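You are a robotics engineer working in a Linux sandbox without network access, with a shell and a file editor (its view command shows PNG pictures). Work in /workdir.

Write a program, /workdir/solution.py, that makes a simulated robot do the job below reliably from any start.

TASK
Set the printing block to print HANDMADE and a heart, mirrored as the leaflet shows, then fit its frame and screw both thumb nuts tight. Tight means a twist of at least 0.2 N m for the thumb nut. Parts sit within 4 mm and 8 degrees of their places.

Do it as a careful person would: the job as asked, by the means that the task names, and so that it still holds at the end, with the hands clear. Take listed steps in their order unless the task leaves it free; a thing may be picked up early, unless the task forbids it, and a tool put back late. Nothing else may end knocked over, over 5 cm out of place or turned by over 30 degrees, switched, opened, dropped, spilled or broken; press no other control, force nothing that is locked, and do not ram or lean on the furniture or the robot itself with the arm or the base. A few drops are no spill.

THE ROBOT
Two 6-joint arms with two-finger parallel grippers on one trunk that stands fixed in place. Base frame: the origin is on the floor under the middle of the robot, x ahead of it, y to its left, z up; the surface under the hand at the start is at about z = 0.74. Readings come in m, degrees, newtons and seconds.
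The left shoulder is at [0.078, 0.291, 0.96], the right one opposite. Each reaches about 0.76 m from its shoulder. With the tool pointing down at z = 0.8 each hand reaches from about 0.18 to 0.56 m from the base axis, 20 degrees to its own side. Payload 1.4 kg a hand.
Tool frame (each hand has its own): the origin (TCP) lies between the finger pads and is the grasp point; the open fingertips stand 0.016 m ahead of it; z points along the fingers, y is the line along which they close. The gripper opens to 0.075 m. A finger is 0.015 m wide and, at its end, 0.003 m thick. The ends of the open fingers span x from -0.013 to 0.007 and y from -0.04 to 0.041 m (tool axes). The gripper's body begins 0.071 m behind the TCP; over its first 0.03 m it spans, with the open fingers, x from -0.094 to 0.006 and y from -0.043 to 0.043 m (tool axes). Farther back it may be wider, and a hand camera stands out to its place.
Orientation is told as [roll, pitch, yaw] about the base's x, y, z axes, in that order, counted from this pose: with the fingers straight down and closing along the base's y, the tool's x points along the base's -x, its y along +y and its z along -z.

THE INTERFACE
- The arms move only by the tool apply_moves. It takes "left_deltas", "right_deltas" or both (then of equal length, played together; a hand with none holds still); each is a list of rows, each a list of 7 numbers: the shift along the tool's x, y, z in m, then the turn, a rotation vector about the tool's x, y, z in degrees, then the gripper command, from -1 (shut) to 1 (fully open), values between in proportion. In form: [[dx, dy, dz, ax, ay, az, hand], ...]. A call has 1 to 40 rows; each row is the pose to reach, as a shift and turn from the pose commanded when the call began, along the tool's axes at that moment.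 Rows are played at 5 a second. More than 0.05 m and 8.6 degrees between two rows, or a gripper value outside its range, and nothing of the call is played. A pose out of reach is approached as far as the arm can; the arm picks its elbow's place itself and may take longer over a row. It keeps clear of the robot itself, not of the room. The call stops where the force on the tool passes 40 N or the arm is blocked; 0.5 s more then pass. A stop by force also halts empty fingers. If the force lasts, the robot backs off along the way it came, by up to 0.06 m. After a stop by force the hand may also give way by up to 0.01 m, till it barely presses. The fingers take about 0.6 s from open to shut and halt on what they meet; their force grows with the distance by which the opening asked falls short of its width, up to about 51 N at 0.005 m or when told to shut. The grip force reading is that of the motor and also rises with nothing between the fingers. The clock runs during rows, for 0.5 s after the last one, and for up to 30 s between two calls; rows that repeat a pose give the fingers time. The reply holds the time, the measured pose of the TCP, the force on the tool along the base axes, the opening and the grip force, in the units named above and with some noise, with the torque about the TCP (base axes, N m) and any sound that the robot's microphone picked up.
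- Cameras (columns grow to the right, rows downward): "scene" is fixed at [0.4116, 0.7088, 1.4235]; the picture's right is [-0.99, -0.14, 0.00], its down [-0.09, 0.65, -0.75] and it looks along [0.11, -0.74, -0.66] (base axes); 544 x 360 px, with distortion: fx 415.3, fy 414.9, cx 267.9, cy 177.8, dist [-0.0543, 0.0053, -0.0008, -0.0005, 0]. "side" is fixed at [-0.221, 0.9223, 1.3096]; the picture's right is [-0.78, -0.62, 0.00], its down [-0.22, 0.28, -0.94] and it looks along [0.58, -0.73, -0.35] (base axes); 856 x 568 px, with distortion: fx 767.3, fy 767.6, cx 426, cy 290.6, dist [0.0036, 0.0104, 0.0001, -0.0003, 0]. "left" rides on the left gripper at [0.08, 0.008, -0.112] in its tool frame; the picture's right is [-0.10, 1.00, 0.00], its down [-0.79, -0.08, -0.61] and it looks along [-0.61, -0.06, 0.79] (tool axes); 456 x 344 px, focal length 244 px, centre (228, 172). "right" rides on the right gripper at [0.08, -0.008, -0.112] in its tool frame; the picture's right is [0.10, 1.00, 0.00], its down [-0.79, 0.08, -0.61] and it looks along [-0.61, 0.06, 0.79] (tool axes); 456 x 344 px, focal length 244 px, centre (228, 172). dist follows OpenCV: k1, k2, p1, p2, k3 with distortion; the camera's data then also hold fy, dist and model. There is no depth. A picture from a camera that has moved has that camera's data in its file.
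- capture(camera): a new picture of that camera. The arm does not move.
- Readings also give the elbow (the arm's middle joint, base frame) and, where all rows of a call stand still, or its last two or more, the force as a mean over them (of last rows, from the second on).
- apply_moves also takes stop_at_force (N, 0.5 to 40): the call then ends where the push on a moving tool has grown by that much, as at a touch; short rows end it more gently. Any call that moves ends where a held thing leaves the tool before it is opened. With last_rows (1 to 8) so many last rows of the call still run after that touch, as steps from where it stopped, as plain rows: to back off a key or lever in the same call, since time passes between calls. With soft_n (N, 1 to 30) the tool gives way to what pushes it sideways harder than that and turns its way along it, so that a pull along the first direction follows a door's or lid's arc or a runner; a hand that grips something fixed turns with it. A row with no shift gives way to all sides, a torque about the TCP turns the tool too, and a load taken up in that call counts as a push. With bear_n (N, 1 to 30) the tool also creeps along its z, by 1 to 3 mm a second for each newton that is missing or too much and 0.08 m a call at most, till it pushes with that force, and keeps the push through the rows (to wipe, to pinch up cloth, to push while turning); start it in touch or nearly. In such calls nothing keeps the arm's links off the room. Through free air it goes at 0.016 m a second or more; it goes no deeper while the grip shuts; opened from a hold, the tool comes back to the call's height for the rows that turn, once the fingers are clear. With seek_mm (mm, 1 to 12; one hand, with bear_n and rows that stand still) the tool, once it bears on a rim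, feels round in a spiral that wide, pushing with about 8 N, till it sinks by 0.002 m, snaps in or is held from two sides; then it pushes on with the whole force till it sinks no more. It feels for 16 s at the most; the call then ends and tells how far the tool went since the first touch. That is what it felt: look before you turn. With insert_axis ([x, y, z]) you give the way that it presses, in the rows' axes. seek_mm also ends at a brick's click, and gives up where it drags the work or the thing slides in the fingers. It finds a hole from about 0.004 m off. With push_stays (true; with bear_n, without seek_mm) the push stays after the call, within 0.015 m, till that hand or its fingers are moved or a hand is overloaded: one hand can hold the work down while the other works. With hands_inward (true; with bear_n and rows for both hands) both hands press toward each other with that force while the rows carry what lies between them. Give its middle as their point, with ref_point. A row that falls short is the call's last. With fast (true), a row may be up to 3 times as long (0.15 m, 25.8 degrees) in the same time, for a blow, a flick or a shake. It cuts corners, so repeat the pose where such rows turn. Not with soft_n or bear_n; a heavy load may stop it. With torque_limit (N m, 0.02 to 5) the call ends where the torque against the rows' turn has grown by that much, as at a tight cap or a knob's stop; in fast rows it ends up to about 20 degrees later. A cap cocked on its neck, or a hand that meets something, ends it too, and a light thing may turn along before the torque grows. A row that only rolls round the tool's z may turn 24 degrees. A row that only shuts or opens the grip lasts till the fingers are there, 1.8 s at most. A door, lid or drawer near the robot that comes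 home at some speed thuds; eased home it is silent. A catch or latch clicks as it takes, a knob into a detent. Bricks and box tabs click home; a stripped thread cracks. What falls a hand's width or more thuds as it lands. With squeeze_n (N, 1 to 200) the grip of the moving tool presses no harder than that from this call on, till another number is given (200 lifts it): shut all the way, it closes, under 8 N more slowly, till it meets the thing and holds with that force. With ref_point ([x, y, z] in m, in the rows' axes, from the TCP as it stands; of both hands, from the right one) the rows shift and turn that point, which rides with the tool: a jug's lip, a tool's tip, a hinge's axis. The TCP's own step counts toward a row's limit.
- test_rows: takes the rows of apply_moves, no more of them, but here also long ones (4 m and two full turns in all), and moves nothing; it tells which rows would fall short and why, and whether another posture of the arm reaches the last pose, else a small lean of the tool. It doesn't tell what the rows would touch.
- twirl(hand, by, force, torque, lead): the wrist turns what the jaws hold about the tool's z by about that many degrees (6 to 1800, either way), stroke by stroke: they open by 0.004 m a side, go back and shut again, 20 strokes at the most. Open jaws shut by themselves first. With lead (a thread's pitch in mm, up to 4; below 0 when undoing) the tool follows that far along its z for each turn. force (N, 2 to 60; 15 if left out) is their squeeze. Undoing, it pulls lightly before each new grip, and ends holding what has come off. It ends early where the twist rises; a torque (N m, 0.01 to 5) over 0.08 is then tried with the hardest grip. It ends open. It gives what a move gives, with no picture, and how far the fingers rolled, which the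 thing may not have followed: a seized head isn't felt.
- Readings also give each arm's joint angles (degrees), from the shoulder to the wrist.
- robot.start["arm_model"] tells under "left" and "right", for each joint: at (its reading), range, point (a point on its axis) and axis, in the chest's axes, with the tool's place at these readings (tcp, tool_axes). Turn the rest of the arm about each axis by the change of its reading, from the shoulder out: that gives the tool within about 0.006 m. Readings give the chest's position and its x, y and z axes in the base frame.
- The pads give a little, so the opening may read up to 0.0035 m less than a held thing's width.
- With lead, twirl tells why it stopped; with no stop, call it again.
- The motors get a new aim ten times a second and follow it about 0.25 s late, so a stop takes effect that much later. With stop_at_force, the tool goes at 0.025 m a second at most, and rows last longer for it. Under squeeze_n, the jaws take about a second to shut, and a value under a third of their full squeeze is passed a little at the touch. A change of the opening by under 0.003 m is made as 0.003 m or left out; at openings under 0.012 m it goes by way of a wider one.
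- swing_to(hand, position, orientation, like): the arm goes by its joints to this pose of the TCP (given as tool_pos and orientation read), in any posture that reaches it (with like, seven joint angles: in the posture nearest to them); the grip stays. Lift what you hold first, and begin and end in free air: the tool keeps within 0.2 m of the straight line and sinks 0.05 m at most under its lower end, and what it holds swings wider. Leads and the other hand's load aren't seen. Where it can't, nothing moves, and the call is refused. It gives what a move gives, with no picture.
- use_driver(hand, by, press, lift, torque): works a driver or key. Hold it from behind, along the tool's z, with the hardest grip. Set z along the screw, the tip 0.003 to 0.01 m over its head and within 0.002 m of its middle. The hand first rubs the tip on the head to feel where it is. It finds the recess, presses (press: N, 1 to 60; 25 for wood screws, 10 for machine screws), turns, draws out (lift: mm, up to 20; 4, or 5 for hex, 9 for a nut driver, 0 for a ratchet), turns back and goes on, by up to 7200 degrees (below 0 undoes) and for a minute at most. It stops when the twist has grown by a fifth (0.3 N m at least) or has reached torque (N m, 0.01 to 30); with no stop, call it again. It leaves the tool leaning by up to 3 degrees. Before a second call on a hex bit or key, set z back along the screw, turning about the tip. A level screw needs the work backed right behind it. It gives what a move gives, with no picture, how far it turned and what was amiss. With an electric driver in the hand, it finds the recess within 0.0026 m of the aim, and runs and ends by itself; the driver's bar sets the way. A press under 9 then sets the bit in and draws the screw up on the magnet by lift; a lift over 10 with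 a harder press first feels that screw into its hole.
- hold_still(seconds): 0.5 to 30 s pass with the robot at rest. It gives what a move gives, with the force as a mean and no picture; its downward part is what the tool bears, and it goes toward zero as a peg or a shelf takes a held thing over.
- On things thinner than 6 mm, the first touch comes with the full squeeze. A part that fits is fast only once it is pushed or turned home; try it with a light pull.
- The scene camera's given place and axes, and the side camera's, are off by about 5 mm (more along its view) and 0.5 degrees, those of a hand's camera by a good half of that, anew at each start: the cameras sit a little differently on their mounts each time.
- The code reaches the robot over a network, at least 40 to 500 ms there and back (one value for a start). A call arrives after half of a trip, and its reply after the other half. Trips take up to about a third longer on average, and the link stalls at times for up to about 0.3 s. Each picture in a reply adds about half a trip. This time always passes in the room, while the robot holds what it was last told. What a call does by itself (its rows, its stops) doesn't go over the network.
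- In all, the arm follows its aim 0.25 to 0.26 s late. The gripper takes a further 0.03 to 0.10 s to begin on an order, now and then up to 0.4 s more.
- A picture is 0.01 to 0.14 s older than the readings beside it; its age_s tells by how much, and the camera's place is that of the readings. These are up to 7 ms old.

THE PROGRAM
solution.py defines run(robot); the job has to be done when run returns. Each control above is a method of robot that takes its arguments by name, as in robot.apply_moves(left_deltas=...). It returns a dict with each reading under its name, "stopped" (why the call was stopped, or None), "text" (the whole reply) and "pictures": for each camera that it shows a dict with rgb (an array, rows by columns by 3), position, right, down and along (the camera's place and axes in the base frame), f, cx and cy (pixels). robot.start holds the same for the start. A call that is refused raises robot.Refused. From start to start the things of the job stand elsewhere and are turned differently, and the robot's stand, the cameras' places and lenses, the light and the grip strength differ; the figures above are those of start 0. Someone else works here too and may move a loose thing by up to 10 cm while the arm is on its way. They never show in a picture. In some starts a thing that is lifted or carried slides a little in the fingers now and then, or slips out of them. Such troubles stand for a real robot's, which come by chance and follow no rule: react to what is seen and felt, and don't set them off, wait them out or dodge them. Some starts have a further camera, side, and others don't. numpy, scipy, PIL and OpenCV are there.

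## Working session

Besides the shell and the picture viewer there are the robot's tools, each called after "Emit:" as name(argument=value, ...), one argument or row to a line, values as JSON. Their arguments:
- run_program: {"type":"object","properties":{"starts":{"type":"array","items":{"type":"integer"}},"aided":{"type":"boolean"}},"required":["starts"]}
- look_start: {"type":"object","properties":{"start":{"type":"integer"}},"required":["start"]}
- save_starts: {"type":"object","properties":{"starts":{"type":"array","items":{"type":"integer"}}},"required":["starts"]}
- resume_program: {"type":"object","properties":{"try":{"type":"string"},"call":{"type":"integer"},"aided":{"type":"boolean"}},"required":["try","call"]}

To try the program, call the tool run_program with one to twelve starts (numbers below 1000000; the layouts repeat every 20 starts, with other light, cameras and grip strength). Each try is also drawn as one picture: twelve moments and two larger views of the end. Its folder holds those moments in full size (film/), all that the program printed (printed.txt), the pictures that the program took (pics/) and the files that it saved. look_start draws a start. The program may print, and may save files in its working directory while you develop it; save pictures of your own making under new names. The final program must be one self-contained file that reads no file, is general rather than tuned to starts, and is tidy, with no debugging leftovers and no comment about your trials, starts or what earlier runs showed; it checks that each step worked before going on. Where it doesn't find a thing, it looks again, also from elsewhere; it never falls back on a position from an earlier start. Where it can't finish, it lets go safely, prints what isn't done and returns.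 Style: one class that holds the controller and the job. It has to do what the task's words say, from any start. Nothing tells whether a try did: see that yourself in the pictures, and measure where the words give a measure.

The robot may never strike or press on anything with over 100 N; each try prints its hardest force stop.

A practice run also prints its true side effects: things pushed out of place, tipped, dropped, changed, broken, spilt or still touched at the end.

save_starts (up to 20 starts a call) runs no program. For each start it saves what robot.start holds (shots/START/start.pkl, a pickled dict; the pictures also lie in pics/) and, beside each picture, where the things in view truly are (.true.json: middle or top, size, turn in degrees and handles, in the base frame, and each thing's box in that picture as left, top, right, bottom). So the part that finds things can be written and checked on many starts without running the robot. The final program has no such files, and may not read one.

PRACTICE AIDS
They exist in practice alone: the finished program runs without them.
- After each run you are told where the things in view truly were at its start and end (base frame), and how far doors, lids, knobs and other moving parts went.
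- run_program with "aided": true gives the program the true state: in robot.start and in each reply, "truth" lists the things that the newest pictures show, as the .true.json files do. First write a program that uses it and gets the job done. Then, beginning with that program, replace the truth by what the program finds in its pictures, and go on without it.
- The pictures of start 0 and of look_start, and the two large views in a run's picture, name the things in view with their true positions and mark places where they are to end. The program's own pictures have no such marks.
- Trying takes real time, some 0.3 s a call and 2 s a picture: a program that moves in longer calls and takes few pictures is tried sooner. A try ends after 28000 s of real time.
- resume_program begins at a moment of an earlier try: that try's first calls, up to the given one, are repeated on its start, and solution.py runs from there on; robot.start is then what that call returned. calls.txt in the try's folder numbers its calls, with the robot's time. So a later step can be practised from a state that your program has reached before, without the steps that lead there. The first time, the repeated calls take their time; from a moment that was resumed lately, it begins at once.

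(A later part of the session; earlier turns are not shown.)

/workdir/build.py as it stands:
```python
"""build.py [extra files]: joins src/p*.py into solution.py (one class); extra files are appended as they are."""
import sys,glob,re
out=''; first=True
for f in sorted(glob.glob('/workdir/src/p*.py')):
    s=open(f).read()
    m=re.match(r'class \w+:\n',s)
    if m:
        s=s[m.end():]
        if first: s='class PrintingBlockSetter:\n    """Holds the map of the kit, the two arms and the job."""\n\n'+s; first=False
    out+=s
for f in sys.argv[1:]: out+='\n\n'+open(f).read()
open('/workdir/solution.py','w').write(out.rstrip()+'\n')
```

View /workdir/tmp/o.png

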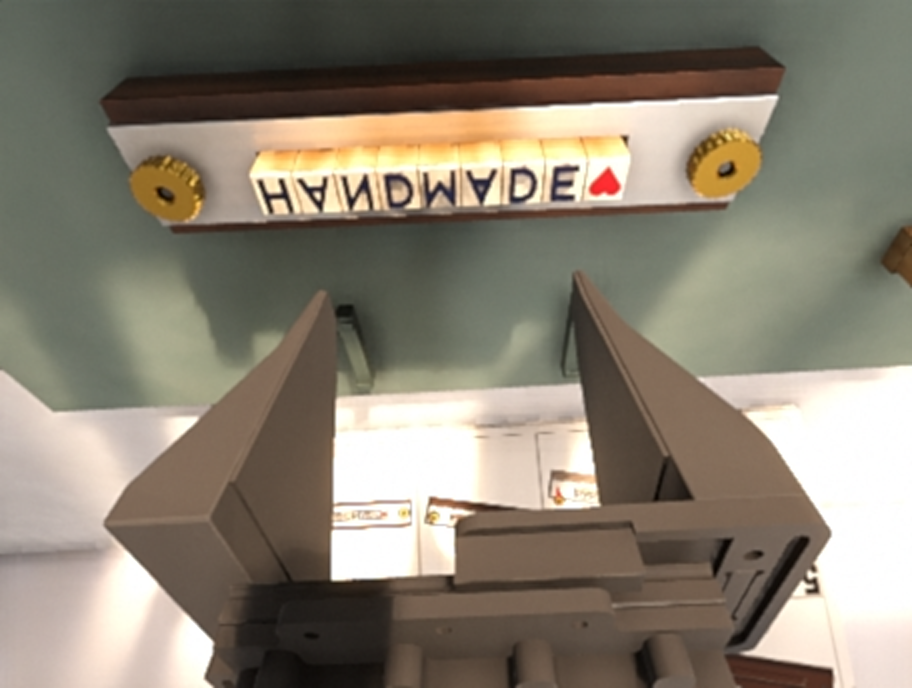

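```bash
cd /workdir && python3 build.py && wc solution.py && python3 -c "import ast;ast.parse(open('solution.py').read())" && sed -n 1,330p solution.py
```

```text
  1883  12726 105949 solution.py
"""Sets the printing block: nine type blocks, the locking frame and two thumb nuts.

An edge model of the kit is fitted to every picture, so each grip and each insertion is aimed
from what is seen, and the arms' own errors are learned on the way. Poses are 4x4 matrices.
The world frame is the base frame raised to the top of the project board.
"""
from collections import Counter
from functools import lru_cache, partial
from itertools import combinations, product

import cv2
import numpy as np
from scipy.linalg import block_diag
from scipy.ndimage import gaussian_filter1d
from scipy.spatial import ConvexHull
from scipy.spatial.transform import Rotation

MM = 0.001
DEG = np.pi / 180
GAMMA = 2.2

# Materials and how they look beside the board: log brightness, log(red / green), log(green / blue).
TABLE, BOARD, WALNUT, BEECH, PAD, METAL, BRASS, STEEL, FINGER, HOLE, CRADLE, NAVY, RED = range(13)
LOOKS = np.array([[0.55, 0.10, -0.09], [0.0, 0.0, 0.0], [-0.55, 0.45, 0.14], [-0.2, 0.32, 0.32], [0.5, 0.13, -0.02],
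                  [0.55, 0.10, -0.09], [-0.15, 0.31, 0.68], [0.25, 0.12, -0.08], [-0.65, 0.11, -0.08],
                  [-1.3, 0.15, 0.1], [-0.85, 0.0, 0.0], [-0.8, 0.05, -0.45], [-0.2, 1.3, -0.1]])
LOOK_WIDTHS = np.array([0.4, 0.06, 0.08])
MAIN_MATERIAL = {"board": BOARD, "holder": WALNUT, "frame": METAL, "block": BEECH, "nut": BRASS}
CRADLE_TOP, SLOT_FLOOR, HOLDER_TOP, FRAME_TOP = 12 * MM, 12 * MM, 24 * MM, 30 * MM
THREAD_TOP, STUD_TOP, PAD_TOP = 36 * MM, 39 * MM, 46 * MM
STUDS = np.array([[0, 110, 0], [0, -110, 0]]) * MM
ALSO_SHOWS = {BOARD: [CRADLE], CRADLE: [BOARD], PAD: [TABLE, NAVY, RED], METAL: [PAD], TABLE: [PAD, FINGER]}

# The raised type as seen from above with its top up: strokes in mm, to the right and up.
GLYPHS = {"H": [[(-4.1, -7), (-4.1, 7)], [(4.1, -7), (4.1, 7)], [(-4, 0), (4, 0)]],
          "A": [[(-4.8, -7), (0, 6.7), (4.8, -7)], [(-3, -2.4), (3, -2.4)]],
          "N": [[(-4, 6.7), (-4, -6.7), (4, 6.7), (4, -6.7)]],
          "D": [[(4, 6.2), (0, 6.2), (-3.3, 4), (-4.4, 0), (-3.3, -4), (0, -6.2), (4, -6.2), (4, 6.2)]],
          "M": [[(-5, -7), (-5, 6.7), (0, -2), (5, 6.7), (5, -7)]],
          "E": [[(-4.4, 6.2), (3.7, 6.2), (3.7, -6.2), (-4.4, -6.2)], [(3.7, 0), (-3, 0)]],
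          "K": [[(4, 7), (4, -7)], [(-4, 6.3), (2, 0.5), (-4, -6.5)]],
          "L": [[(4, 7), (4, -6.2), (-4.4, -6.2)]],
          "T": [[(-5.3, 6.2), (5.3, 6.2)], [(0, 6.2), (0, -7)]],
          "heart": [[(0, -5.2), (-5.2, 1.6), (-4.6, 4), (-2.6, 4.7), (0, 3.6),
                     (2.6, 4.7), (4.6, 4), (5.2, 1.6), (0, -5.2)]]}
SAME_UPSIDE_DOWN = "H", "N"


def shift(x=0.0, y=0.0, z=0.0):
    pose = np.eye(4)
    pose[:3, 3] = x, y, z
    return pose


def turn(x=0.0, y=0.0, z=0.0):
    pose = np.eye(4)
    pose[:3, :3] = cv2.Rodrigues(np.array([x, y, z], float))[0]
    return pose


def inverse(pose):
    result = np.eye(4)
    result[:3, :3] = pose[:3, :3].T
    result[:3, 3] = -pose[:3, :3].T @ pose[:3, 3]
    return result


def moved(pose, step):
    """The pose shifted, and turned about its own origin, by six numbers in the parent's axes."""
    result = turn(*step[3:]) @ pose
    result[:3, 3] = pose[:3, 3] + step[:3]
    return result


def step_to(pose, goal):
    """The six numbers that move one pose to another."""
    return np.r_[goal[:3, 3] - pose[:3, 3], Rotation.from_matrix(goal[:3, :3] @ pose[:3, :3].T).as_rotvec()]


def apply(pose, points):
    return np.asarray(points) @ pose[:3, :3].T + pose[:3, 3]


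def raised(pose, height):
    return shift(0, 0, height) @ pose


def tilt_of(pose):
    return np.arccos(np.clip(pose[..., 2, 2], -1, 1))


def eased(count):
    """So many shares of a way, up to 1, that begin and end gently."""
    shares = np.linspace(0, 1, count + 1)[1:]
    return shares * shares * (3 - 2 * shares)


def yaw_of(pose):
    return np.arctan2(pose[1, 0] - pose[0, 1], pose[0, 0] + pose[1, 1])


def spread(x, y, z, roll, pitch, yaw):
    """A covariance from spreads in mm and degrees."""
    return np.diag(np.square([x * MM, y * MM, z * MM, roll * DEG, pitch * DEG, yaw * DEG]) + 1e-12)


def grid(*axes):
    return np.stack(np.meshgrid(*axes), -1).reshape(-1, len(axes))


DOWN = turn(0, np.pi, 0)
BOARD_HEIGHT, BOARD_THICKNESS, FULL_OPENING = 0.748, 0.008, 0.075
LEAST_BEND, GIVE_PER_NEWTON = 19 * DEG, 0.19 * MM
FRICTION = np.array([0.06, 0.32, 0.12, 0.45, 0.55, 0.5]) * DEG
BACKLASH = np.array([0.125, 0.065, 0, 0, 0.025, 0.03]) * DEG
HAND_WEIGHT_AT = np.array([-0.04, 0, -0.11, 1])

# An arm's errors: joint offsets, joint flex per N m, its base, its camera's mount, and play that changes as it moves.
OFFSETS, FLEX, BASE, MOUNT, PLAY = (slice(k, k + 6) for k in range(0, 30, 6))
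ERROR_SPREADS = np.r_[np.array([1, 1.5, 1.5, 2.5, 2, 2]) * DEG, np.array([0.1, 0.3, 0.5, 1.5, 2, 1]) * DEG,
                      [8 * MM] * 3, [0.5 * DEG] * 3, [1 * MM] * 3, [0.3 * DEG] * 3, [0.9 * MM] * 3, [0.25 * DEG] * 3]
FADING = np.array([15, 15, 25, 30, 30, 60]) * DEG


class Trouble(Exception):
    """A step did not go as planned."""


class Record:
    """A bundle of named values."""

    def __init__(self, **values):
        self.__dict__.update(values)


def box(x0, x1, y0, y1, z0, z1):
    return grid([x0, x1], [y0, y1], [z0, z1]).astype(float)


def slab(half_x, half_y, z0, z1):
    return box(-half_x, half_x, -half_y, half_y, z0, z1)


def ring(x, y, radius, z, count=16):
    angles = np.arange(count) * 2 * np.pi / count
    return np.c_[x + radius * np.cos(angles), y + radius * np.sin(angles), np.full(count, z)]


def drum(x, y, radius, z0, z1):
    return np.vstack([ring(x, y, radius, z0), ring(x, y, radius, z1)])


def corners(half_x, half_y, z):
    return np.array([[-half_x, -half_y, z], [half_x, -half_y, z], [half_x, half_y, z], [-half_x, half_y, z]], float)


def loop(points):
    return list(zip(points, np.roll(points, -1, axis=0)))


def oblong(half_x, half_y, z):
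    return loop(corners(half_x, half_y, z))


def circle(x, y, radius, z, count=16):
    return loop(ring(x, y, radius / np.cos(np.pi / count), z, count))


def posts(half_x, half_y, z0, z1):
    return list(zip(corners(half_x, half_y, z0), corners(half_x, half_y, z1)))


def walls(outer_x, outer_y, inner_x, inner_y, z0, z1):
    return [box(-outer_x, -inner_x, -outer_y, outer_y, z0, z1), box(inner_x, outer_x, -outer_y, outer_y, z0, z1),
            box(-outer_x, outer_x, -outer_y, -inner_y, z0, z1), box(-outer_x, outer_x, inner_y, outer_y, z0, z1)]


def make_shape(solids, edges=(), piece=8.0):
    """A rigid shape from convex solids (corners in mm, material) and the edges that show on it."""
    parts, faces = [], {}
    for points, material in solids:
        planes = np.unique(ConvexHull(points * MM).equations.round(7), axis=0)
        flat = len(planes) == 6 and material not in (PAD, FINGER)
        keys = [(material, *plane.round(5)) if flat else material for plane in planes]
        parts.append(Record(planes=planes, material=material, corners=points * MM,
                            faces=np.array([faces.setdefault(key, len(faces)) for key in keys])))
    pieces = []
    for start, end in edges:
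        cuts = np.linspace(start, end, max(1, round(np.linalg.norm(end - start) / piece)) + 1)
        pieces += zip(cuts[:-1], cuts[1:])
    points = np.vstack([part.corners for part in parts])
    low, high = points.min(0), points.max(0)
    return Record(parts=parts, pieces=np.array(pieces).reshape(-1, 2, 3) * MM, corners=points,
                  middle=(low + high) / 2, radius=np.linalg.norm(high - low) / 2)


def make_shapes():
    """The parts of the kit (mm). A block that stands in the slot has the shape "type", which shows no edges."""
    board, holder, slot, frame, window = (148.8, 319.2), (29.85, 128), (12.6, 73), (21.85, 126), (9.8, 73.6)
    foot, shank, pad, ends = (12, 7.75), (8.9, 7.75), (8.6, 7.55), STUDS[:, 1] / MM
    block = [(slab(*foot, 0.6, 12), BEECH), (slab(10, 6, 0, 0.6), BEECH), (slab(*shank, 12, 31.7), BEECH),
             (slab(*pad, 31.7, 33.8), PAD), (slab(7, 5.5, 33.8, 36), PAD)]
    return {
        "board": make_shape([(slab(*board, -0.01, 0), BOARD)], oblong(*board, 0), 20),
        "cradle": make_shape([(box(-32, 32, y - 5, y + 5, 0, 11.9), CRADLE) for y in (-70, 70)]),
        "holder": make_shape(
            [(solid, WALNUT) for solid in walls(*holder, *slot, 0, 24) + [slab(*holder, 0, 11.8)]]
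            + [(drum(0, y, 3, 24, 39), STEEL) for y in ends],
            oblong(*holder, 24) + oblong(*holder, 0) + posts(*holder, 0, 24)
            + oblong(*slot, 24) + oblong(*slot, 11.8), 8.3),
        "block": make_shape(block, oblong(*foot, 0.6) + oblong(*foot, 12) + posts(*foot, 0.6, 12)
                            + posts(*shank, 12, 31.7) + oblong(*pad, 31.7) + oblong(*pad, 33.8), 5.7),
        "type": make_shape(block),
        "frame": make_shape(
            [(solid, METAL) for solid in walls(*frame, *window, 0, 5.6)]
            + [(drum(0, y, 3.6, 4.6, 5.61), HOLE) for y in ends],
            oblong(*frame, 5.6) + oblong(*frame, 0) + oblong(*window, 5.6)
            + [edge for y in ends for edge in circle(0, y, 3.6, 5.6, 8)], 8.3),
        "nut": make_shape(
            [(drum(0, 0, 12.5, 4, 11.8), BRASS), (drum(0, 0, 7, 0, 4), BRASS), (drum(0, 0, 3.4, -0.01, 11.81), HOLE)],
            circle(0, 0, 12.5, 11.8) + circle(0, 0, 12.5, 4))}


SHAPES = make_shapes()

# A finger in slices along the tool's z (mm): z, front x, back x, thickness at the front and at the back.
FINGER_SLICES = np.array([[16, 5.7, 1, 2.3, 2], [13, 6, -5.5, 2.6, 2], [8, 6, -10, 3.3, 2], [3, 6, -13, 4.0, 2],
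                          [-9, 6, -24.5, 6.2, 3], [-20.5, 6, -35, 9.6, 5], [-49.6, 6, -62, 21.7, 16],
                          [-69, 6, -80, 25, 22]])
HAND_BOXES = (-94, 8, -64, 64, -107, -57), (88, 108, -18, 18, -135, -112), (-85, 0, -45, 45, -220, -107)


@lru_cache(maxsize=None)
def hand_shape(opening_mm, outlined=False):
    """The fingers at this opening, the palm and the camera, in the tool frame."""
    solids = [(box(*sides), FINGER) for sides in HAND_BOXES]
    edges = []
    for side in (-1, 1):
        slices = [np.array([[front, 0, z], [front, thick, z], [back, thin, z], [back, 0, z]]) * [1, side, 1]
                  + [0, side * opening_mm / 2, 0] for z, front, back, thick, thin in FINGER_SLICES]
        solids += [(np.vstack(pair), FINGER) for pair in zip(slices[:-1], slices[1:])]
        edges += [(a[k], b[k]) for a, b in zip(slices[:5], slices[1:6]) for k in (1, 3)]
    return make_shape(solids, edges if outlined else (), 4.0)


@lru_cache(maxsize=None)
def glyph_image(letter):
    """The letter's ink over the pad, at 2 pixels a mm."""
    image = np.zeros((128, 112), np.float32)
    strokes = [np.round(np.array(stroke) * [8, -8] + [55.5, 63.5]).astype(np.int32) for stroke in GLYPHS[letter]]
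    cv2.polylines(image, strokes, False, 1.0, 18)
    if letter == "heart":
        cv2.fillPoly(image, strokes, 1.0)
    return cv2.GaussianBlur(cv2.resize(image, (28, 32), interpolation=cv2.INTER_AREA), (0, 0), 1.0)


@lru_cache(maxsize=None)
def skin(shape):
    """Points all over a shape, for telling how near it comes to others."""
    points = []
    for part in shape.parts:
        for start, end in combinations(part.corners, 2):
            points.append(np.linspace(start, end, int(np.linalg.norm(end - start) / (6 * MM)) + 2))
    points = np.vstack([shape.corners] + points)
    return points[np.unique((points / (3 * MM)).round(), axis=0, return_index=True)[1]]


def hand_pose(point, heading, lean, tilt=0.0, tool_point=(0, 0, 0)):
    """The tool's pose with its tool_point at this point (mm). Its heading, its lean about the line
    along which the fingers close, and its tilt about the y axis are in degrees."""
    return (shift(*np.multiply(point, MM)) @ turn(0, -tilt * DEG, 0) @ turn(0, 0, heading * DEG) @ DOWN
            @ turn(0, lean * DEG, 0) @ shift(*np.multiply(tool_point, -MM)))


def finger_margin(grip):
    """How far the fingers stay from the side of a block that faces the row set before it."""
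    points = apply(grip, skin(hand_shape(18)))
    return points[points[:, 2] < 35 * MM, 1].min() + 7.8 * MM


def above_floor(grip, opening_mm, gap):
    """The grip, raised until the hand stays this far above the plane on which the part stands."""
    return raised(grip, max(0, gap - apply(grip, hand_shape(opening_mm).corners)[:, 2].min()))


def make_grips():
    """The ways to hold each kind of part. An arm can put it in its place with those whose fitting cost is finite."""
    grips = {"block": [], "frame": [], "nut": []}

    def add(kind, pose, width, cost, fitting):
        grips[kind].append(Record(pose=pose, width=width * MM, cost=cost, fitting=np.broadcast_to(fitting, 2)))

    for heading, lean, back in product((0, 90, 180, -90), range(-130, 111, 15), (0, 6)):
        pose = hand_pose((0, 0, 28), heading, lean, 0, (-1.5, 0, 8 + back))
        add("block", pose, 18 if heading % 180 else 15.6, 0.1 + back / 20, np.inf)
    for heading, lean in (-90, -40), (-90, -25), (90, -25), (90, -10):
        pose = hand_pose((0, 0, 17.5), heading, lean, 0, FINGERTIP)
        add("block", shift(0, 3.5 * MM - finger_margin(pose)) @ pose, 18, 0.0, 0.3 * (heading > 0))
    for heading, lean, tilt, depth, aside in product((90, -90), (-40, -25, -5, 15), range(-16, 17, 2),
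                                                     (0, 2, 3.5, 5, 7), (0, 20, 40)):
        low = abs(22 * np.sin(abs(tilt) * DEG) - 2.8) + depth
        point = low * np.sin(tilt * DEG), -aside * np.sign(heading), 2.8 - low * np.cos(tilt * DEG)
        pose = hand_pose(point, heading, lean, tilt, FINGERTIP)
        if depth or abs(tilt) < 3:
            cost = abs(tilt) / 15 + (7 - depth) / 5 + aside / 50
            add("frame", pose if depth else above_floor(pose, 58, 1 * MM), 44, cost,
                np.where((heading == np.array([-90, 90])) & (lean < -20), (lean + 40) / 50, np.inf))
    for heading, lean in product(range(0, 360, 30), range(-135, 136, 15)):
        pose = hand_pose((0, 0, 6), heading, lean, 0, (0, 0, 13.5))
        fitting = 0.0 if lean in (0, -15, -30) else np.inf
        add("nut", above_floor(pose, 25, 2.5 * MM) if abs(lean) < 35 else pose, 24.5, 0.0, fitting)
    return grips


FINGERTIP, WEDGE = (5.5, 0, 16), np.array([0.37, 0, 0.93])
FINGER_ROOM, HOVER, TRAVEL_HEIGHT = 7 * MM, 35 * MM, 70 * MM
APPROACHES = {"block": shift(0, 9 * MM, 22 * MM) @ turn(0, -15 * DEG, 0)}
GRIPS = make_grips()
SQUEEZE = {"block": 30, "frame": 45, "nut": 20}
SLIDES = {"block": spread(4, 0.5, 4, 1, 8, 1), "frame": spread(3, 0.5, 3, 0.5, 3, 0.5),
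          "nut": spread(2.5, 0.5, 1.5, 0.5, 0.5, 0)}
UPRIGHT = (np.eye(4),)
RESTS = {"holder": UPRIGHT, "frame": UPRIGHT, "block": UPRIGHT + (turn(90 * DEG, 0, 0), turn(0, 98 * DEG, 0)),
         "nut": UPRIGHT + (turn(90 * DEG, 0, 0),)}

# The type from the robot's right to its left, tops away from the robot, and the places in the holder.
TYPE = "H", "A", "N", "D", "M", "A", "D", "E", "heart"
BLOCK_WIDTH, NUT_WIDTH, THREAD_PITCH = 15.6 * MM, 24.5 * MM, 1 * MM
SURELY_TIGHT, WELL_TIGHT = 0.28, 0.36
PLACES = [shift(0, (k - 4) * 16 * MM, SLOT_FLOOR) for k in range(len(TYPE))]
```

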